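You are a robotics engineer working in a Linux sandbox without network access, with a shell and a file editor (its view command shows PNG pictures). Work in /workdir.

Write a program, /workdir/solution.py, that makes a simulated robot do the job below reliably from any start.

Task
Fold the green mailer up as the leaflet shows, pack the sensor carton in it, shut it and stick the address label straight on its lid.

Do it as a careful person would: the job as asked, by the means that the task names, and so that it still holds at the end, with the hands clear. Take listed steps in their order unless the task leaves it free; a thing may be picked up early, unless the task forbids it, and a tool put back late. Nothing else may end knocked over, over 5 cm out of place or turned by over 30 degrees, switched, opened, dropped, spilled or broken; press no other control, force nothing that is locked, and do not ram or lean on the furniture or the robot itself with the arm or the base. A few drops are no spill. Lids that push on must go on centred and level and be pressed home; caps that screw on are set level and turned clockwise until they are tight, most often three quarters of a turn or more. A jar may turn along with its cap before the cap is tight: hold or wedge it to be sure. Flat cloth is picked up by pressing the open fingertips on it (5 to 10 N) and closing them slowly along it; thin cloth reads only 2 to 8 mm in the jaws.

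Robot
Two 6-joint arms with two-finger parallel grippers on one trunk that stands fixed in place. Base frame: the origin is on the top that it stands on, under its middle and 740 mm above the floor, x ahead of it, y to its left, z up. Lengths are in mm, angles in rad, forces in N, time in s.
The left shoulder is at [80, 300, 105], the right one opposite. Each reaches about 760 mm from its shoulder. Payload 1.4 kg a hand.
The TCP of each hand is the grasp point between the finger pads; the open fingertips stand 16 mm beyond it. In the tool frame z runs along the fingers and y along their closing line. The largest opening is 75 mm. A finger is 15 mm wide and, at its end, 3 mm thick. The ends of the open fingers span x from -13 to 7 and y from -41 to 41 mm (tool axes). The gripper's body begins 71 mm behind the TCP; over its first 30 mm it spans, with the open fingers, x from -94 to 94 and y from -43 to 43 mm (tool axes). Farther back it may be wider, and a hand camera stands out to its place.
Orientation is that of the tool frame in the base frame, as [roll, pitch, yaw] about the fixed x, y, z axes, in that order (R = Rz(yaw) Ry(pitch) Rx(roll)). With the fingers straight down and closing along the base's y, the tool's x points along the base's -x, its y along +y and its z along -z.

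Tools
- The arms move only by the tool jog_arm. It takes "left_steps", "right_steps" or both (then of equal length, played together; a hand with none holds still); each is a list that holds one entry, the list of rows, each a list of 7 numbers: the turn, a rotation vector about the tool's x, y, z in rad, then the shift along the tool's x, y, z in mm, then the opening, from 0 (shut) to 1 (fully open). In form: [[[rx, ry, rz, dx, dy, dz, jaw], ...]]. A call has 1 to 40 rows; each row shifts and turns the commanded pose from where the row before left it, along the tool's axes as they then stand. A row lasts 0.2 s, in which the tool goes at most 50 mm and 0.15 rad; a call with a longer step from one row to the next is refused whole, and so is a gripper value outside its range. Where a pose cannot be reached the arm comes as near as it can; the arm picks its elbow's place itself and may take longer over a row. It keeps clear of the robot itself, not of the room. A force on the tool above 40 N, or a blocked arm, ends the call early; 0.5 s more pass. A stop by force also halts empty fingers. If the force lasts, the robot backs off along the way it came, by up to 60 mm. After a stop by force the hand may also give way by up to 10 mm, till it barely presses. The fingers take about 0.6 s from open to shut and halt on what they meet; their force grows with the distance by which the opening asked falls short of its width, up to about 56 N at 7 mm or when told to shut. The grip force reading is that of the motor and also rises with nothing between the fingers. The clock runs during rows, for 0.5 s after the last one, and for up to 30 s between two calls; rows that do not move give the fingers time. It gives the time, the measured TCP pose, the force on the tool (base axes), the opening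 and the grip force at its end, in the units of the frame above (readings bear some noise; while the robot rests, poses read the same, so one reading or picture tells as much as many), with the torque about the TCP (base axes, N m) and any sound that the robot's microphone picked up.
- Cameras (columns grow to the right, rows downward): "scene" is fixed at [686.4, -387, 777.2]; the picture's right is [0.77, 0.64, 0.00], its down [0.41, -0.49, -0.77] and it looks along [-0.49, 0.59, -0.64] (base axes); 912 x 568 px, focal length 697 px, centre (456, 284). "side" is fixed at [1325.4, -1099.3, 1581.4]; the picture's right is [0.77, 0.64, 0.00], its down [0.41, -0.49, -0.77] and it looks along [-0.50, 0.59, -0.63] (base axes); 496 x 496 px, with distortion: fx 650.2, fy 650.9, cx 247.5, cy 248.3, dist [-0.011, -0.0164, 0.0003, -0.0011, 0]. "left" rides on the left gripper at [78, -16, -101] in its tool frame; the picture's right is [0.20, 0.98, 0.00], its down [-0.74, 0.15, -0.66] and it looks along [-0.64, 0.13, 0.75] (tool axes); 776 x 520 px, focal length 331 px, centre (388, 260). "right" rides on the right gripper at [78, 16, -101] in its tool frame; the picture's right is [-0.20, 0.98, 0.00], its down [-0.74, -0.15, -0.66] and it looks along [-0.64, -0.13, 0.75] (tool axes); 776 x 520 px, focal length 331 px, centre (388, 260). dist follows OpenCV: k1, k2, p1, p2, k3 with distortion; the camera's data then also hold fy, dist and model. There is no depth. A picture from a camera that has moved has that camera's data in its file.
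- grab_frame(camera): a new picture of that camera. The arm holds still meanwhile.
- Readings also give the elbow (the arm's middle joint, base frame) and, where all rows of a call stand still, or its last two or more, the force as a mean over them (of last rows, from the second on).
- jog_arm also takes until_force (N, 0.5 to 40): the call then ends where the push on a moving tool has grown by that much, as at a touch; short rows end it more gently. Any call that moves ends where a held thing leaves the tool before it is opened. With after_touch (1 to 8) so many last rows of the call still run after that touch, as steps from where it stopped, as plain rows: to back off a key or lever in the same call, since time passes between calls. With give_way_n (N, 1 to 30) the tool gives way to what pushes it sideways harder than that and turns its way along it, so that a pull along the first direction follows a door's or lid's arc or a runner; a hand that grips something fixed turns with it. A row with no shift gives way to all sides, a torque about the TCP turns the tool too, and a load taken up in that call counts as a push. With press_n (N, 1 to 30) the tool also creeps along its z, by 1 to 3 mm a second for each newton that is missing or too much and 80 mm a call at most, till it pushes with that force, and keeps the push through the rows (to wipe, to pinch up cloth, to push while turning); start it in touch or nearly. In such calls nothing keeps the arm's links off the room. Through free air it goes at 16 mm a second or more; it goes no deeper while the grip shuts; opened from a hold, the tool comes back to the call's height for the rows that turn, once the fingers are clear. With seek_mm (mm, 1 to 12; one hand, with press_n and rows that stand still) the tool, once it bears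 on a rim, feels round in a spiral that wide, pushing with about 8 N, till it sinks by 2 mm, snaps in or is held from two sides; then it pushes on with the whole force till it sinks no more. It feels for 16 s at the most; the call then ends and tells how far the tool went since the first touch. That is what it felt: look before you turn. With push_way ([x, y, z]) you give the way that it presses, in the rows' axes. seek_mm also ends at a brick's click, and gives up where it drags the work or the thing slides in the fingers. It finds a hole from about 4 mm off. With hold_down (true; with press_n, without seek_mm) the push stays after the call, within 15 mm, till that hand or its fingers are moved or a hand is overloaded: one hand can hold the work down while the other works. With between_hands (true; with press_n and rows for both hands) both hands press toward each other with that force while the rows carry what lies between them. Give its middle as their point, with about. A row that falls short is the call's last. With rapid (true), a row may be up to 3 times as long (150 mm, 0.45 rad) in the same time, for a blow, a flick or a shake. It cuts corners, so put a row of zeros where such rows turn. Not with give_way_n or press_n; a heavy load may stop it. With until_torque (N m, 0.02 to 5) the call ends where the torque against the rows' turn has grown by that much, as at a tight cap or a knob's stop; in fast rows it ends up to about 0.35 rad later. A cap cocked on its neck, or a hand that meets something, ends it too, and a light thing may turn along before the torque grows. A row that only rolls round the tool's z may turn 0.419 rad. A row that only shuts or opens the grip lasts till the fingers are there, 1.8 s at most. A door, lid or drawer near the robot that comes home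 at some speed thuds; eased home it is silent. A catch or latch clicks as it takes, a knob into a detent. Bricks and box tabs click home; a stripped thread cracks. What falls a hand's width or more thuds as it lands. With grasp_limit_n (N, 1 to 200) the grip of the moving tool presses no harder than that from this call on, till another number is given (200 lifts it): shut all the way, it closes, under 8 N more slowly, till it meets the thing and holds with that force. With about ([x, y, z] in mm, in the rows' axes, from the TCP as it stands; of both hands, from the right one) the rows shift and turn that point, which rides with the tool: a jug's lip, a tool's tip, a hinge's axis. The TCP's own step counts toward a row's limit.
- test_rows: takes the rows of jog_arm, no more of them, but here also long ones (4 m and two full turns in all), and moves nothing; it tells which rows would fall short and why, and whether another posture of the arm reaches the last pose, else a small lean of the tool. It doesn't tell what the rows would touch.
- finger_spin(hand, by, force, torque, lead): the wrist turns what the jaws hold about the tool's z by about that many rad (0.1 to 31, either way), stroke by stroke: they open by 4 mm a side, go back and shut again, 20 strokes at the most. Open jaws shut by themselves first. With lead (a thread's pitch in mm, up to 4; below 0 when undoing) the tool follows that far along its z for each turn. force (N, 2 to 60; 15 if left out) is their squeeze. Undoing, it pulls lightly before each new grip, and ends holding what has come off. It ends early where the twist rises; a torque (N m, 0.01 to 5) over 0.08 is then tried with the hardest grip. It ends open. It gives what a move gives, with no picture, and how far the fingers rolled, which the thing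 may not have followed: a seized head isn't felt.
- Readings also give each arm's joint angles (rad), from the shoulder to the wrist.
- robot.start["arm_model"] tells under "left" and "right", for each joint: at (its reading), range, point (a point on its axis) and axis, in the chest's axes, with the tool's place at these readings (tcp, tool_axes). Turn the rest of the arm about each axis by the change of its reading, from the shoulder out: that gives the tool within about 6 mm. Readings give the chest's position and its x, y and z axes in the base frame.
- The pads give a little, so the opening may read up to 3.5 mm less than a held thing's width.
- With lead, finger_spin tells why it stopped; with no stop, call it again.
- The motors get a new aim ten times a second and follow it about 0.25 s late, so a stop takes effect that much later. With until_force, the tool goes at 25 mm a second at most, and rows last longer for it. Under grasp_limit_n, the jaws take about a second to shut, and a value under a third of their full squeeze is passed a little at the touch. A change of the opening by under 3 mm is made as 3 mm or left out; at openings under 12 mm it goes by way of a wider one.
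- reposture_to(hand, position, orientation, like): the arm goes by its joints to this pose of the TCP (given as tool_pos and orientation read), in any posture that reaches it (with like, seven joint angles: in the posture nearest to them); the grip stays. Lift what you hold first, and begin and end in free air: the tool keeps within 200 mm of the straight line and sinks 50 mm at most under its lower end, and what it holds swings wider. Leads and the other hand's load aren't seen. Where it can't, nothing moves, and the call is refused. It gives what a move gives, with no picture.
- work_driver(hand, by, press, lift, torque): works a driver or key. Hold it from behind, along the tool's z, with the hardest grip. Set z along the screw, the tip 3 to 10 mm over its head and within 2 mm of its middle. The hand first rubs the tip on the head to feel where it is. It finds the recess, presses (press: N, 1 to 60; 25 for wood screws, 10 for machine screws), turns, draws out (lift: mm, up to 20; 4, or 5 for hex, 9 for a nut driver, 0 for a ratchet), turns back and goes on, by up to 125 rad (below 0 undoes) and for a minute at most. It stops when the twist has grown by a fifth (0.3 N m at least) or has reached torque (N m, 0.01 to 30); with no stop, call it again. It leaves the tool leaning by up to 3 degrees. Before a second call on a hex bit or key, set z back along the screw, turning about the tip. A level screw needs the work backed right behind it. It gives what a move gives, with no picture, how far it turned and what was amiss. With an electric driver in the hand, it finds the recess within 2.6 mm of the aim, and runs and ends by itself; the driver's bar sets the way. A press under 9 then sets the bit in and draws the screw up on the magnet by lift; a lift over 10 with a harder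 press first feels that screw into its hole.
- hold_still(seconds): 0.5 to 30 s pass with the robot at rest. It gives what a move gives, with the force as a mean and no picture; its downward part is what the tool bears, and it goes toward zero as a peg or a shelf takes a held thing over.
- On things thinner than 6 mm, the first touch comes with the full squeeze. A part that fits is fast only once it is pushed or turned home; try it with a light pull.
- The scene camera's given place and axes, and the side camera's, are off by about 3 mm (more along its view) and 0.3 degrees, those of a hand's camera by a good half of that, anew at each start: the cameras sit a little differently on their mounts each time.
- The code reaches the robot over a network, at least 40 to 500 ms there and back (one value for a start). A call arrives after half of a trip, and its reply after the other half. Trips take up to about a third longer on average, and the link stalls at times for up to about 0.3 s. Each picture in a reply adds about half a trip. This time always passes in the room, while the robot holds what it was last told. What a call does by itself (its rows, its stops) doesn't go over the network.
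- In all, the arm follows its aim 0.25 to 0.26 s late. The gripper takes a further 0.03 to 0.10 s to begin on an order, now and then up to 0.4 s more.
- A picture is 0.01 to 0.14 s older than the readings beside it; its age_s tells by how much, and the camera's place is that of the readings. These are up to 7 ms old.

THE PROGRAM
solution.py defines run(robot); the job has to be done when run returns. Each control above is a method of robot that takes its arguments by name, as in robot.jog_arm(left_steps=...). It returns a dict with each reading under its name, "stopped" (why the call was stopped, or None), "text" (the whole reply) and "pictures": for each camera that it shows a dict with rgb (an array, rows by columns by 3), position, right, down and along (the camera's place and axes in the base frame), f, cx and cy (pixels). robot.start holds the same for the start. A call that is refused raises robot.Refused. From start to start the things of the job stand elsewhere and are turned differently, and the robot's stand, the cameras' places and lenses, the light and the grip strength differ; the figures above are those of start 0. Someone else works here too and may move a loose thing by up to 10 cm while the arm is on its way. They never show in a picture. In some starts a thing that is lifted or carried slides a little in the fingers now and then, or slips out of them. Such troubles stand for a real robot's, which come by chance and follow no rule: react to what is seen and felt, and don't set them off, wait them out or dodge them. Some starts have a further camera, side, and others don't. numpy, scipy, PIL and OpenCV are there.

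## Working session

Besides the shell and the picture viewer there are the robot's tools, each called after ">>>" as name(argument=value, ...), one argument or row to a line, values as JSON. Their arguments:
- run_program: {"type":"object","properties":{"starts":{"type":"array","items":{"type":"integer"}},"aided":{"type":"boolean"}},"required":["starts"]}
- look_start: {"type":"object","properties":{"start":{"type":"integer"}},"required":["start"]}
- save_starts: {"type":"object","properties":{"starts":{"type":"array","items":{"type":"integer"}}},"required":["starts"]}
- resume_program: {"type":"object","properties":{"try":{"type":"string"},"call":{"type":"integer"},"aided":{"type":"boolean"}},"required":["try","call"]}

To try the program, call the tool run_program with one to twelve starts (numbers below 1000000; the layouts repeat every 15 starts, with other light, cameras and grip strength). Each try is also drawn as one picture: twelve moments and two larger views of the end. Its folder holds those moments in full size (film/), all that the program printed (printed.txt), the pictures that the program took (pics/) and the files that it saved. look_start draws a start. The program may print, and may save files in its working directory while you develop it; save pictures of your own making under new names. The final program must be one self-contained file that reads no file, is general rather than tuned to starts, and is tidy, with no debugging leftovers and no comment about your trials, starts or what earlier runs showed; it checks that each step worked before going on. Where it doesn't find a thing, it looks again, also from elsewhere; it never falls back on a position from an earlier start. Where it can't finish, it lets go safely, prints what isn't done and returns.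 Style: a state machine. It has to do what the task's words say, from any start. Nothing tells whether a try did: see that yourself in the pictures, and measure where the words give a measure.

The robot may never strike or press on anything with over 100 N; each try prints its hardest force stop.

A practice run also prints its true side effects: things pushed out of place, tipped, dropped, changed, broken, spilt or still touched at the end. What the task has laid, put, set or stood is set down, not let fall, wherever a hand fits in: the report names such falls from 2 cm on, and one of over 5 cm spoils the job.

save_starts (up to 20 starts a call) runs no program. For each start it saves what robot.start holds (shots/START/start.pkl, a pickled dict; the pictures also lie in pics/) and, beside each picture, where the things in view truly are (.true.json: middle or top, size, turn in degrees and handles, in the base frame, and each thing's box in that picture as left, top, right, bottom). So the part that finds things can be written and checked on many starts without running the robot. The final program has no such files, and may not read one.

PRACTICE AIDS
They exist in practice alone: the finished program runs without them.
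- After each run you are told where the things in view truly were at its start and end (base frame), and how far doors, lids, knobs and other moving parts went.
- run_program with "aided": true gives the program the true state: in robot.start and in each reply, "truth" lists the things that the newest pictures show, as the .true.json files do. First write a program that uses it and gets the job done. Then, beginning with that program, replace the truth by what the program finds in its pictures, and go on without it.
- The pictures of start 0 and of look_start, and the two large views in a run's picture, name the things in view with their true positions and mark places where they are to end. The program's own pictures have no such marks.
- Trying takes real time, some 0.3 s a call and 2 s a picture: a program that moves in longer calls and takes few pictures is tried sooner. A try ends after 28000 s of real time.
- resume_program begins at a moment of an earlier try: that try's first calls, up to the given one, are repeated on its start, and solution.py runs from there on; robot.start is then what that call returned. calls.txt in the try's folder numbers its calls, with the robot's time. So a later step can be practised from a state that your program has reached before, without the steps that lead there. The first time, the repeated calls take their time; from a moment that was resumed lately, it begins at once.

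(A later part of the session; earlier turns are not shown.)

```bash
cd /workdir; ls; ls src dev bak; cat src/e_pack.py
```

```text
bak
dev
pics
runs
shots
solution.py
src
start0
v
bak:
01
02
03
04
05
06
07
08

dev:
__pycache__
build.py
cal.pkl
cal.py
dd.py
dds.sh
des.py
dj.py
dp.py
dry.py
ed.py
exp.py
flat.py
h.py
hand.py
lib.py
lk.py
lr.py
lrc.py
mont.py
o1.txt
o2.txt
old_a_geom.txt
old_b_vision.txt
old_dj.txt
old_e_pack_f2.txt
old_e_pack_squeeze.txt
old_e_pack_wedge.txt
pm.py
prim.py
rolls.py
sm.sh
stub.py
t1.py
t10.py
t11.py
t12.py
t2.py
t20.py
t21.py
t22.py
t23.py
t24.py
t25.py
t3.py
t30.py
t31.py
t32.py
t4.py
t40.py
t41.py
t42.py
t43.py
t44.py
t45.py
t46.py
t47.py
t48.py
t5.py
t50.py
t51.py
t52.py
t53.py
t54.py
t55.py
t56.py
t57.py
t58.py
t6.py
t60.py
t61.py
t62.py
t63.py
t7.py
t70.py
t71.py
t72.py
t8.py
t9.py
t90.py
t91.py
tf.py
tf0.py
tf2.py
tr.sh
tv.py
tv2.py
tvd.py
tvp.py
x1.py

src:
__pycache__
a_geom.py
b_vision.py
c_motion.py
d_fold.py
e_pack.py
f_label.py
g_job.py
from d_fold import *


# ---------------------------------------------------------------- packing and shutting

OPEN_SPOT = vec(160, 40, 0)  # mailer frame: where the carton has room on all sides
STOP = 27     # degrees: the lid, when a half-bent wing stands on its side wall
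FOLDED = 150  # degrees: the tuck flap, pinched onto the lid
LEAN = 45     # degrees between the fingers and the wing that they lead down
SHUT = {"lid": 91, "tuck": 89, **{wing: 89 for wing in WINGS.values()}}


class Packer(Folder):
    """Ways to pack the carton and to shut the lid over it."""

    def note_carton(self, place):
        self.carton, self.carton_width = place, CARTON[1:].sum() - place[3]
        self.things["carton"] = apply(level(place), block(*carton_corners(place[3])[[0, -1]]))

    def sight_carton(self, view, place=None):
        """Like find_carton, but it may be on its side or behind a wall, so only a view from above is sure."""
        place = find_carton(view)[0] if place is None else place
        if place is None:
            return None, False
        eye = view.pose[:3, 3]
        self.tracker.hide_robot(view, [apply(T, PANELS[name].slab) for name, T in self.tracker.frames().items()
                                       if apply(inv(T), [eye, (*place[:2], 20)])[:, 2].prod() < 0])
        place, sure = fit_carton(view, level, [place[:3]], CARTON[1:])
        _, aside, above = apply(inv(level(place)), eye)
        return place, sure and view.camera in HANDS and abs(aside) < 0.5 * above

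    def carton_top(self):
        """The middle of the carton's top, mailer frame."""
        return apply(inv(self.tracker.base()), self.carton[[0, 1, 3]])

    def off_mailer(self, points):
        """How far each point is beside the mailer's walls; less than 0 between them."""
        return (np.abs(apply(inv(self.tracker.base()), points)[..., :2]) - (HALF_DEPTH, HALF_WIDTH)).max(-1)

    def carton_inside(self):
        return self.off_mailer(self.carton[[0, 1, 3]]) < 0

    def carton_steps(self, lean, flip, slant, goal, slip=0.0):
        """The hand takes the carton aslant, and carries it to the goal (mailer frame): low, but over the walls."""
        grip, width, corners = (self.carton[3] - 13) * Z, self.carton_width, carton_corners(self.carton[3])
        hold, goal = placed(grip, attitude(vec(sin(lean), 0, -cos(lean)), flip * X), TIP), self.tracker.base() @ goal
        start, end = level(self.carton) @ turn_about(grip, X, slant) @ hold, goal @ frame(-slip * X) @ hold
        way = [blend(frame(78 * Z) @ start, frame(goal[:3, 2] * 74) @ end, t) for t in np.linspace(0, 1, 6)]
        outline = apply(inv(hold), np.vstack([corners, corners * (0.33, 1, 1)]))
        dips = np.interp([self.off_mailer(apply(pose, outline)).min() for pose in way], (35, 80), (0, 45))
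        touch = ["carton", "base"]
        return [Step(frame(55 * Z) @ start, width + 19), Step(start, width + 19, touch=touch),
                *(Step(frame(-dip * Z) @ pose, width, touch=touch) for pose, dip in zip(way, dips)),
                Step(end, width + 5, frames=self.posed({"lid": -14}), touch=touch)]

    def carton_options(self):
        """Ways to put a flat carton in, tilted so that the hand keeps off the open lid, or one on its side out.
        None of them if there is no room for that."""
        if self.carton[3] == CARTON[2]:
            goals = [(-abs(tilt - 9) / 2, frame((shift, 0, CARD + CARTON[1] / 2 * sin(tilt)), rot(Y, tilt)))
                     for tilt, shift in product((5, 8, 11), (-8, -4, 0, 4))]
        else:
            goals = [(0, frame(OPEN_SPOT))]
        slants = (0, 12, -12, 20, -20) if self.carton_inside() else (0,)
        options = [(bonus - abs(lean) / 10 - abs(slant) / 4, hand, (lean, flip, slant, goal @ frame(R=rot(Z, turn))))
                   for hand, lean, flip, slant, turn, (bonus, goal)
                   in product(HANDS, (0, 15, -15), SIDES, slants, (90, -90), goals)]
        fingers = apply(level(self.carton), cuboid((-8, 8), vec(*SIDES) * (self.carton_width / 2 + 13), [0]))
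        if np.abs(self.off_mailer(fingers)).min() > 7 and len(set(self.off_mailer(fingers) > 0)) == 1:
            with suppress(Failed):
                self.choose("move the carton", self.carton_steps, options)
                return options
        return []

    def carry(self, hand, steps, pace):
        if steps and not self.move(hand, [Step(step.pose) for step in steps], pace):
            self.wait(1.5)
        if not -9 < self.gap(hand) - self.carton_width < 6:
            raise Failed("the carton is not in the fingers")

    def set_back(self, hand, steps):
        """Take what the fingers still hold back along the way it came, and let go."""
        for _ in range(2):
            here = np.argmin([np.linalg.norm((step.pose - self.pose(hand))[:3, 3]) for step in steps[1:-1]]) + 1
            if self.gap(hand) < 20 or self.move(hand, [Step(step.pose) for step in steps[here:0:-1]], 12):
                break
            self.wait(1.5)
        self.draw_off(hand, min(75, self.gap(hand) + 16) if self.gap(hand) > 20 else 0, 55)
        self.floor = CARTON[1]  # till the carton is seen again

    def move_carton(self, options):
        """False if a close look shows that it lies otherwise than was thought."""
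        hand, details = self.approach("move the carton", self.carton_steps, options)
        place, sure = self.sight_carton(self.views[0], self.carton)
        self.trace("close", None, (place, sure))
        if not sure:
            raise Failed("the carton is not where it was")
        moved = np.abs(place - self.carton).max() > 20
        self.note_carton(place)
        if moved:
            return False
        steps = self.carton_steps(*details)
        self.move(hand, steps[:1])
        self.trim(hand, steps[0])
        self.move(hand, steps[1:2], 12)
        self.set_gap(hand, 0, grasp_limit_n=30)
        del self.things["carton"]
        try:
            self.carry(hand, [], 0)
            self.carry(hand, steps[2:-1], 20)
            held = self.pose(hand) @ inv(self.carton_steps(*details[:2], 0, details[3])[1].pose) @ level(place)
            self.look(hand, covering=[apply(held, carton_corners(place[3]) * 1.2)])
            self.tracker.hide_robot(self.views[0])
            slip, sure = fit_carton(self.views[0], lambda n: held @ frame((n[0], 0, n[1] / 2), rot(Y, n[2] / 2)),
                                    [np.zeros(3)], place[3:])
            *_, over, down = self.carton_steps(*details, slip[0] * sure)
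            self.carry(hand, [over], 10)
            self.trim(hand, over)
            self.carry(hand, [down], 10)
            if self.pose(hand)[2, 3] > down.pose[2, 3] + 22:
                raise Failed("the carton caught on a wall")
        except Failed:
            self.set_back(hand, steps)
            raise
        self.draw_off(hand, self.carton_width + 6, 70)
        self.note_carton(vec(*apply(self.tracker.base(), details[3][:3, 3])[:2], self.tracker["base"][2] + 90, place[3]))
        self.expect(shift=4)
        self.look(hand)
        return True

    def draw_carton(self):
        """Draw the carton by its top toward more room; across its length if it is on its side, which lays it flat."""
        top, axes = self.carton_top(), self.tracker.base()[:3, :3]
        shift = axes @ ((0 if self.carton_inside() else OPEN_SPOT) - top) * (0.7, 0.7, 0)
        if self.carton[3] > CARTON[2]:
            across = level(self.carton)[:3, 1]
            shift = across * np.copysign(48, across @ shift)
        hand = self.draw_along("draw the carton along", top, unit(shift) * np.clip(np.linalg.norm(shift), 5, 70))
        self.note_carton(self.carton + (*shift[:2], 0, 0))
        self.expect(shift=6)
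        self.look(hand)

    # The flaps of the lid spring back too far to enter by themselves. The first hand bends its wing far over,
    # so that it stays nearly square. The second leans the lid on its own half-bent wing while the first folds
    # the tuck flap onto the lid; then it bends that wing square, and both lead the lid down.

    def wing_step(self, hand, lean, folds, place=None, gap=0.0, back=0.0, push=0.0):
        wing, frames = WINGS[hand], self.posed(folds, place)
        step = self.grip_step(wing, ((-192, wing[1] * 110), wing[1] * lean, wing[1]), frames, gap, force=-push * Z)
        step.pose = step.pose @ frame(-back * Z)
        step.point = apply(inv(step.pose), apply(frames["lid"], (-188, wing[1] * 77, 0)))
        return step

    def wing_phases(self, first, turn):
        """Runs of steps for both hands, each with the seconds to wait after it.

        The mailer is swung aside by `turn` while the first wing is bent farthest.
        """
        second, side, start = opposite(first), WINGS[first][1], self.tracker["base"].copy()
        rests, goal = [self.tracker.angle(WINGS[hand]) for hand in (first, second)], self.station(-25 * side)
        lid = max(0, self.tracker.angle("lid"))

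        def stage(angles, moved=1.0, swung=0.0, gaps=(0, 0), back=0.0, lean=25):
            folds = {"lid": lid * (1 - moved), "tuck": -8, WINGS[first]: angles[0], WINGS[second]: angles[1]}
            place = start + (goal - start) * moved + side * swung * turn * Z
            return paired({first: self.wing_step(first, 26, folds, place, gaps[0], back),
                           second: self.wing_step(second, lean, folds, place, gaps[1], back)})

        over = ((30, 0.2, 0), (60, 0.5, 0.1), (86, 0.8, 0.4), (112, 1, 0.7), (130, 1, 0.9), (144, 1, 1))
        return [([stage(rests, 0, 0, (24, 24), 40), stage(rests, 0, 0, (24, 24))], 0),
                ([stage(rests, 0)], 0),
                ([stage((max(angle, rests[0]), 0), moved, swung) for angle, moved, swung in over], 10),
                ([stage((115, 0), 1, 0.7), stage((95, 0), 1, 0.3), stage((87, 0))], 0),
                ([stage((87, 0), gaps=(0, 16), lean=lean) for lean in (25, 25, 25, LEAN)], 0),
                ([stage((87, 0), lean=LEAN)], 0),
                ([stage((87, angle), lean=LEAN) for angle in (25, 50, 70, 86)], 3),
                ([stage((87, angle), lean=LEAN) for angle in (66, 48)], 0)]

    def together(self, stages, pace, **options):
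        """Run through steps of both hands; after a stop, once more from where they have got to."""
        def distance(stage):
            return sum(np.abs((stage[hand].pose - self.pose(hand))[:3] * (100, 100, 100, 1)).sum() for hand in HANDS)

        for _ in range(2):
            if self.play({hand: self.aims(hand, [stage[hand] for stage in stages]) for hand in HANDS}, pace, **options):
                break
            stages = stages[np.argmin([distance(stage) for stage in stages]):]
        else:
            raise Failed("the hands were stopped at the lid")
        self.trace("together", LEFT)
        self.trace("", RIGHT)
        if any(stages[-1][hand].gap == 0 and not 1 < self.gap(hand) < 6 for hand in HANDS):
            raise Failed("a wing is not in the fingers")

    def crease_wings(self, first):
        """Ends with the second hand still gripping its wing."""
        def stages_of(turn):
            return [stage for stages, _ in self.wing_phases(first, turn) for stage in stages]

        _, details = self.choose("crease the wings", stages_of, [(-turn / 5, None, (turn,)) for turn in (22, 28, 34)])
        self.trace("wings", None, details)
        for hand in HANDS:
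            self.arrive(hand, [stages_of(*details)[0][hand]])
        for stages, seconds in self.wing_phases(first, *details):
            self.together(stages, 12, grasp_limit_n=GRIP)
            if seconds:
                self.wait(seconds)
        self.draw_off(first, 20, 45)
        self.expect({"lid": 0, "tuck": 0, WINGS[first]: 85, WINGS[opposite(first)]: 48}, 5, 5,
                    self.station(-25 * WINGS[first][1]))

    def lean_lid(self, hand):
        self.move(hand, [self.wing_step(hand, LEAN, {"lid": lid, WINGS[hand]: 47}, push=8)
                         for lid in (0, 10, 20, STOP + 2)], 8)
        self.trace("leans", hand)
        self.expect({"lid": STOP}, 3, 4)
        self.holding[hand] = self.aim[hand], 20
        self.look(opposite(hand))

    def lead_wings_in(self, first):
        """For a lid that is creased all round: both hands lead the wings in, and the second goes on holding."""
        second, goal = opposite(first), self.station(-5 * WINGS[first][1])
        square = {WINGS[first]: 86, WINGS[second]: 90}

        def stage(folds=(), place=None, gap=0.0, back=0.0, push=0.0):
            return paired({hand: self.wing_step(hand, LEAN, folds, place, gap, back, push) for hand in HANDS})

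        for hand in HANDS:
            self.arrive(hand, [stage(gap=26, back=40)[hand]])
        self.together([stage(gap=26, back=40), stage(gap=26)], 12, grasp_limit_n=GRIP)
        self.together([stage()], 12)
        self.together([stage({"lid": 10}, goal)] + [stage({"lid": lid, **square}, goal, push=lid / 10)
                                                    for lid in (10, 18, 27, 36)], 8)
        self.draw_off(first, 16, 50)
        self.expect({"lid": 34, **square}, 3, 5, goal)
        self.holding[second] = self.aim[second], 16
        self.look(first)

    def straddle(self, aim, folds, reach, gap, push=0.0, down=0.0, tilt=None):
        """One fingertip is on the tuck flap, `reach` from its crease, and pushes it; the other is over the lid."""
        side, across, lean, flip = aim
        frames, slope = self.posed(folds), folds["lid"] + folds["tuck"]
        tilt = max(0, slope - folds["tuck"] / 2 - 92) if tilt is None else tilt
        R = self.tracker.base()[:3, :3] @ rot(Y, tilt)
        along, closing = R @ vec(0, -side * sin(lean), -cos(lean)), R @ (flip * X)
        front = TIP + flip * Y * (gap / 2 + np.interp(slope - tilt, (60, 120), (3, 0)))
        point = apply(frames["tuck"], (-225 - reach, side * across, 0)) + R @ Z * 6 * sin(lean)
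        return Step(placed(point, np.array([cross(closing, along), closing, along]).T, front), gap,
                    push * frames["tuck"][:3, 2] - down * Z, front, frames=frames, touch=["lid", "tuck"])

    def pushing_tuck(self, aim, angle, push=0.0):
        return self.straddle(aim, {"lid": self.tracker.angle("lid"), "tuck": angle},
                             np.interp(angle, (0, 90), (41, 37)), np.interp(angle, (70, 105), (56, 50)), push)

    def pinching_tuck(self, aim, folds, down):
        return self.straddle(aim, folds, 35, 70 * cos(folds["tuck"] / 2) + 4, down=down)

    def tuck_steps(self, *aim):
        rest, lid = self.tracker.angle("tuck"), self.tracker.angle("lid")
        steps = [self.pushing_tuck(aim, angle) for angle in (rest - 30, *np.linspace(rest, 105, 4))]
        steps[0].frames = self.posed()
        return steps + [self.pinching_tuck(aim, {"lid": lid, "tuck": angle}, 2) for angle in (125, FOLDED)]

    def fold_tuck(self, hand):
        """The fingertip follows the flap round, pushing the harder the less it gives; then the fingers pinch it."""
        side = WINGS[hand][1]
        options = [(lean + across, hand, (side, across, lean, side)) for across, lean in product((25, 32), (43, 47))]
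        _, aim = self.approach("fold the tuck flap", self.tuck_steps, options)
        steps = self.tuck_steps(*aim)
        self.trim(hand, steps[0])
        crease = frame((225, 0, -CARD / 2)) @ inv(self.posed()["lid"])
        angle, push = self.tracker.angle("tuck"), 2.0
        for _ in range(24):
            step = self.pushing_tuck(aim, angle + 12, push)
            self.move(hand, [step], 8, grasp_limit_n=GRIP)
            along, _, out = apply(crease @ self.pose(hand), step.point)
            gained = np.degrees(np.arctan2(out, -along)) + 5 - angle
            angle += max(0, gained)
            push = np.clip(push + (11 - gained) / 8, 1, 12)
            self.trace("tuck %.0f r %.0f f %.1f" % (angle, np.hypot(along, out), push), hand)
            if angle > 102:
                break
        else:
            raise Failed("the tuck flap did not give")
        steps[-2].force = step.force / 2
        self.move(hand, steps[-2:], 8)
        self.trace("pinched", hand)
        self.expect({"tuck": FOLDED}, 6, 2)
        return aim

    def lowering_stages(self, first, aim):
        second = opposite(first)

        def stage(lid, wing, down, push=0.0, gap=0.0, back=0.0):
            folds = {"lid": lid, "tuck": FOLDED, WINGS[second]: wing}
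            return paired({first: self.pinching_tuck(aim, folds, down),
                           second: self.wing_step(second, LEAN, folds, None, gap, back, push)})

        return [stage(STOP, 47, 2, 2), *(stage(STOP, wing, 2, 1) for wing in (62, 78, 93)), stage(29, 93, 3, 1),
                stage(31, 91, 5, 2), stage(37, 90, 5, 2), *(stage(37, 90, 5, 0, 16, back) for back in (0, 0, 0, 50))]

    def bearing_on_lid(self, aim, lid, tilt, gap, push):
        """The fingertip that was over the lid pushes it down; the other one is off the flap."""
        step = self.straddle(aim, {"lid": lid, "tuck": 100}, 35, gap, down=push, tilt=tilt)
        side, across, lean, flip = aim
        step.point = TIP - flip * Y * gap / 2
        point = apply(step.frames["lid"], (-190, side * across, 0)) + 6 * sin(lean) * Z
        step.pose = placed(point, step.pose[:3, :3], step.point)
        return step

    def shutting_steps(self, aim):
        """The pinch is eased as the lid sinks, which lets the flap out behind the front wall. Then the hand
        rocks back about the fingertip on the lid, and that presses it home."""
        return ([self.pinching_tuck(aim, {"lid": lid, "tuck": tuck}, push)
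                 for lid, tuck, push in ((48, FOLDED, 5), (58, 146, 6), (66, 137, 6), (73, 124, 6))],
                [self.bearing_on_lid(aim, *stage) for stage in
                 ((74, 30, 39, 6), (75, 17, 44, 6), (78, 5, 50, 6), (84, 5, 52, 7), (92, 5, 54, 8))])

    def lead_flaps_in(self, first, aim):
        second, stages = opposite(first), self.lowering_stages(first, aim)
        del self.holding[second]
        self.together(stages[6:7] if self.tracker.angle(WINGS[second]) > 75 else stages[:7], 8)
        if self.height_over(second, stages[6][second]) > 8:
            self.trim(second, stages[6][second], np.eye(3)[2:], 3)
            self.trace("urged", second)
            self.correction[second] /= 3
        self.together(stages[7:], 10)
        sinking, _ = self.shutting_steps(aim)
        if not self.move(first, sinking, 6):
            self.move(first, sinking[1:], 6)
        self.trace("sunk", first)
        self.trim(first, sinking[-1], np.eye(3)[2:])
        self.trace("trimmed", first)
        if self.height_over(first, sinking[-1]) > 20:
            raise Failed("the lid's flaps caught on the walls")

    def let_lid_go(self, first):
        if self.gap(opposite(first)) < 8:
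            self.draw_off(opposite(first), 20, 45)
        self.draw_off(first, 72, 15, 75)
        self.expect({"lid": 15, "tuck": 90, WINGS[first]: 84, WINGS[opposite(first)]: 52}, 8, 8)

    def shut_lid(self, first, aim):
        try:
            self.lead_flaps_in(first, aim)
        except Failed:
            self.let_lid_go(first)
            raise
        _, pressing = self.shutting_steps(aim)
        self.move(first, pressing[:3], 5, turn=0.07)
        self.trace("rocked", first)
        self.move(first, pressing[3:], 5)
        self.trace("down", first)
        self.riders.clear()
        self.bear_and_leave(first, pressing[-1])

    def bear_and_leave(self, hand, step):
        self.bear(hand, -10 * Z)
        self.trace("pressed", hand)
        self.wait(8)
        self.correction[hand][:] = 0
        self.move(hand, [Step(frame(height * Z) @ step.pose, step.gap) for height in (8, 45)], 8)
        self.trace("off", hand)
        self.expect(SHUT, 3, 4)
        self.look(hand)

    def closing_steps(self, heading, pitch, roll):
        R, lid = self.tracker.base()[:3, :3] @ aimed(180 + heading, pitch, roll), self.tracker.angle("lid")
        steps = []
        for angle, push in [(lid - 15, 0), *((angle, 6) for angle in np.linspace(lid, 92, 4))]:
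            frames = self.posed({"lid": angle, "tuck": 90})
            steps.append(Step(self.touching("lid", (-205, 0), R, frames), force=-push * Z,
                              frames=self.posed({"lid": max(angle, lid)}), touch=["lid", "tuck"]))
        return steps

    def press_lid(self):
        options = [(pitch / 10 - heading / 10, hand, (WINGS[hand][1] * heading, pitch, WINGS[hand][1] * roll))
                   for hand, heading, pitch, roll in product(HANDS, (0, 30), (85, 70, 55), (180, 135, -135))]
        hand, details = self.approach("press the lid home", self.closing_steps, options)
        steps = self.closing_steps(*details)
        self.move(hand, steps, 6)
        self.trace("down", hand)
        self.bear_and_leave(hand, steps[-1])
```

```bash
cd /workdir; cat src/g_job.py; cat dev/dd.py; cat dev/dds.sh
```

```text
from f_label import *
from collections import Counter


# ---------------------------------------------------------------- the job

MOST_VISITS = 18    # to one state
MOST_FAILURES = 6   # in one state


class Job(Labeller):
    """The state machine. A state checks how things stand, does one step and names the state that comes next."""

    def survey(self):
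        """find the table's edge, the mailer, the carton and the label"""
        place, view = self.seek("the mailer", find_blank, [self.view("scene")])
        self.tracker.reset("base", place, [8, 8, 3])
        self.views = [view]
        if not self.tracker.update(self.views):
            raise Failed("did not find the mailer's edges")
        sightings = []
        for what, finder, note in (("the carton", find_carton, self.note_carton),
                                   ("the label", find_label, self.note_label)):
            place, view = self.seek(what, finder, self.views)
            note(place)
            sightings.append((view, finder, note))
        self.floor = 0.0
        views = self.calibrate(LEFT, 4) + self.calibrate(RIGHT, 3) + self.views[-1:]
        self.table_edge = find_table_edge(map(self.tracker.prepare, views))
        for view, finder, note in sightings:
            self.tracker.locate(view)
            place, sure = finder(view)
            if sure:
                note(place)
        return self.lift_front

    def lift_front(self):
        """lift the front wall"""
        if self.tracker.angle("front") > 31:
            return self.turn_round
        places = [across for across in (0, -25, 25, -45, 45) if 16 < self.overhang(across) < 46]
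        if places:
            self.pinch_up(places)
        else:
            self.slide((30 - self.overhang(0)) * X)
        return self.lift_front

    def turn_round(self):
        """turn the mailer's front toward the robot"""
        goal = self.aside(1, 30)
        goal[0] = np.clip(240, goal[0] - 50, goal[0] - 42)
        if self.stands_at(goal, (30, 50, 18)):
            return self.stand_front
        self.drag(goal)
        return self.turn_round

    def stand_front(self):
        """fold the front wall"""
        if self.tracker.angle("front") > 76:
            return self.lift_back
        self.fold_front(142, self.aside(1, 30) - 18 * X)
        return self.stand_front

    def held_for(self, side, aside=0):
        """Whether the other hand holds the mailer for work on this side; if not, it takes hold."""
        holder = WORKER[-side]
        if holder in self.holding:
            return True
        self.take(holder, self.aside(side, aside))
        return False

    def lift_back(self):
        """lift the back wall"""
        self.release()
        if self.tracker.angle("back") > 28:
            return self.stand_back
        place = self.aside(1, 30) - 18 * X
        if self.stands_at(place, (13, 30, 7)):
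            self.pin_down(LEFT)
            self.raise_back(RIGHT, 85)
        else:
            self.take(LEFT, place)
        return self.lift_back

    def stand_back(self):
        """fold the back wall"""
        if self.tracker.angle("back") > 70:
            return self.fold_ears
        if self.held_for(1, 30):
            self.fold_back(RIGHT, 160)
        return self.stand_back

    def fold_ears(self):
        """fold the ears in"""
        for side, ear in product(SIDES, ("back ear", "front ear")):
            if self.tracker.angle((ear, side)) < 55:
                if self.held_for(side):
                    self.fold_ear((ear, side), 148)
                return self.fold_ears
        return self.lock_sides

    def lock_sides(self):
        """roll the side walls over and click them home"""
        for side in (-1, 1):
            if ("inner", side) not in self.tracker.fixed:
                if min(self.tracker.angle((ear, side)) for ear in ("back ear", "front ear")) < 45:
                    return self.fold_ears
                if self.tracker.angle(("outer", side)) < 18:
                    self.tip_over(side, 52)
                elif self.held_for(side):
                    if self.tracker.angle("back") < 86 and ("inner", -side) not in self.tracker.fixed:
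                        self.fold_back(WORKER[side], 94)
                    self.roll_side(side)
                return self.lock_sides
        self.expect({"front": 89, "back": 90}, 1, 0)
        self.tracker.fixed |= {"front", "back"}
        return self.pack_carton

    def pack_carton(self):
        """pack the carton"""
        if self.holding:
            self.carry_to(self.station(0))
        self.note_carton(self.seek("the carton", self.sight_carton, self.views)[0])
        self.floor, flat, inside = 0.0, self.carton[3] == CARTON[2], self.carton_inside()
        if flat and not inside and not self.stands_at(self.station(0), (25, 25, 12)):
            self.take(LEFT, self.station(0))
            return self.pack_carton
        options = self.carton_options() if flat or inside else []
        if options:
            return self.check_carton if self.move_carton(options) and flat else self.pack_carton
        self.draw_carton()
        return self.check_carton if flat and inside else self.pack_carton

    def check_carton(self):
        """find the carton in the mailer"""
        self.note_carton(self.seek("the carton", find_carton, self.views)[0])
        if (np.abs(self.carton_top()[:2]) > 30).any():
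            return self.pack_carton
        del self.things["carton"]
        self.riders["carton"] = apply(level(vec(0, 0, 90), CARD), carton_corners())
        return self.fold_flaps

    def fold_flaps(self):
        """fold the lid's flaps and lead them in"""
        if self.tracker.angle("lid") > 60:
            return self.press_home
        if self.tracker.angle("tuck") > 45:
            self.lead_wings_in(RIGHT)
        else:
            self.crease_wings(RIGHT)
            self.lean_lid(LEFT)
        self.shut_lid(RIGHT, self.fold_tuck(RIGHT))
        return self.press_home

    def press_home(self):
        """press the lid home"""
        if self.tracker.angle("lid") < 86 or self.tracker.angle("tuck") < 75:
            self.press_lid()
        if self.tracker.angle("lid") < 80 or self.tracker.angle("tuck") < 75:
            raise Failed("the lid sprang up again")
        self.expect(SHUT, 0.5, 2)
        self.tracker.fixed |= set(SHUT)
        return self.take_label

    def take_label(self):
        """take the label from its feeder"""
        self.note_label(self.seek("the label", find_label, self.view_from_above(self.label[:3, 3], (170, 230)))[0])
        self.peel()
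        return self.stick_label

    def stick_label(self):
        """stick the label on the lid"""
        amiss = self.offer_label() if self.gap(LEFT) < 5 else None
        if amiss is not None:
            self.lay(amiss)
            return self.check_label
        self.things.pop("label", None)
        return self.take_label if self.label_on_lid() is None else self.press_label

    def press_label(self):
        """press the label on"""
        self.rub_down()
        return self.check_label

    def check_label(self):
        """find the label straight on the lid"""
        amiss = self.label_on_lid()
        if amiss is None or (np.abs(amiss) > (12, 25, 10)).any():
            raise Failed("the label is not in its place")
        return self.clear_hands

    def clear_hands(self):
        """take the hands away"""
        self.withdraw()

    def withdraw(self):
        """Let go of everything and park the arms."""
        for hand in HANDS:
            if hand not in self.holding and min(Obstacles(self, hand).clearances(*self.where(hand))[:2]) < 25:
                with suppress(*self.troubles):
                    self.draw_off(hand, max(24, self.gap(hand) + 6) if self.gap(hand) > 1 else 0, 60)
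        with suppress(*self.troubles):
            self.release()
        for hand in HANDS * 2:
            with suppress(*self.troubles):
                self.park(hand)

    def recover(self):
        """Get clear and see anew how things stand."""
        self.things.pop("label", None)
        self.withdraw()
        self.tracker.loosen("base", [12, 12, 6])
        for name in set(CREASES) - self.tracker.fixed:
            self.tracker.loosen(name, 8 if abs(self.tracker.angle(name)) > 5 else 1)
        for hand in HANDS:
            with suppress(*self.troubles):
                self.calibrate(hand, 1)

    def work(self):
        state, visits, failures = self.survey, Counter(), Counter()
        while state:
            self.trace_state(state)
            visits[state.__name__] += 1
            if visits[state.__name__] > MOST_VISITS or failures[state.__name__] >= MOST_FAILURES:
                self.withdraw()
                print("Not done: could not %s, nor do what comes after that." % state.__doc__)
                return
            self.whim = 4.0 * max(0, failures[state.__name__] - 1)
            try:
                state = state()
            except self.troubles as trouble:
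                print("Trying again to %s: %s." % (state.__doc__, trouble))
                failures[state.__name__] += 1
                self.recover()
        print("Done.")


def run(robot):
    Job(robot).work()
"""dry run of the whole job: python3 dd.py starts..."""
from dj import *
import dry
EDGE={2:355,11:350}
class Dry(J):
    def view(s,*a): return None
    def look(s,*a,**k): s.views=[None,None]
    def survey(s):
        if s.resume: return super().survey()
        p=s.robot; s.table_edge=s.edge; s.tracker.reset('base',p.base(),1); T=s.T
        s.cplace=vec(*T['sensor carton']['centre'][:2],T['sensor carton']['yaw']); s.lplace=vec(*T['address label']['centre'][:2],T['address label']['yaw']-90,75)
        for pl in (s.cplace,s.lplace): s.view_from_above(pl[:3]*(1,1,0)); print('  view',s.pose(LEFT)[:3,3],s.pose(RIGHT)[:3,3])
        s.note_carton(s.cplace); s.note_label(s.lplace); s.floor=0; s.calibrate(LEFT,4); s.calibrate(RIGHT,3); return s.lift_front
    def seek(s,what,f,v): return (s.tracker['base'] if 'carton' in s.riders else s.cplace) if 'carton' in what else s.lplace,None
    def pack(s):
        Tracker.hide_robot=lambda *v:0
        e_pack.fit_carton=lambda v,at,seeds:(seeds[0],True); super().pack()
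    def carry(s,hand,steps,pace): s.move(hand,[Step(t.pose) for t in steps],pace)
    def peel(s):
        f_label.find_label=lambda v:(None,False); f_label.fit_label=lambda *a:(np.zeros(3),True); Tracker.hide_robot=Tracker.update=lambda *v:0; super().peel()
    def set_gap(s,hand,gap,**o):
        s.clicks+=2; return super().set_gap(hand,gap,**o)
    def aims(s,hand,steps): return super().aims(hand,[Step(t.pose,t.gap) for t in steps])
    def choose(s,what,steps_of,options):
        h,d=super().choose(what,steps_of,options); r=s.rate(h,steps_of(*d),-99); print(f'   room {r:.0f} {what}')
        if r<4:
            import prim; prim.explain(s,steps_of,[(0,h,d)])
        return h,d
def things(n):
    T={}
    for f in glob.glob(f'/workdir/shots/{n}/pics/*.true.json'):
        t=json.load(open(f)); T.update({k['name']:k for k in (t['things'] if isinstance(t,dict) else t)})
    return T
if __name__=='__main__':
    for n in map(int,sys.argv[1:]):
        Dry.edge=EDGE.get(n,398); Dry.T={'address label':dict(centre=[110,565,75],yaw=90),'sensor carton':dict(centre=[120,-90,16],yaw=90),**things(n)}; f=dry.fake(f's{n}'); t0=time.time(); print('START',n); main(f,cls=Dry); print('robot s',f.rows*.2,'cpu',round(time.time()-t0))
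#!/bin/bash
# compact dry runs
for n in "$@"; do echo $n; done | xargs -P2 -I{} sh -c 'python3 dd.py {} > /tmp/dd_{}.txt 2>&1'
for n in "$@"; do python3 - $n <<'P'
import sys,re
o=[]
for l in open(f'/tmp/dd_{sys.argv[1]}.txt'):
    m=re.match(r'\s+room (\S+) (\w+) \w+ (\w+)',l)
    if m: o.append(f'{m[2][:4]}{m[3][:1].upper()}{m[1]}')
    elif l.startswith(('Trying','Not','Done','robot','Trace','  DRY')) or 'Error' in l: o.append('<'+l.strip()[-60:]+'>')
print(sys.argv[1],*o[:48])
P
done
```

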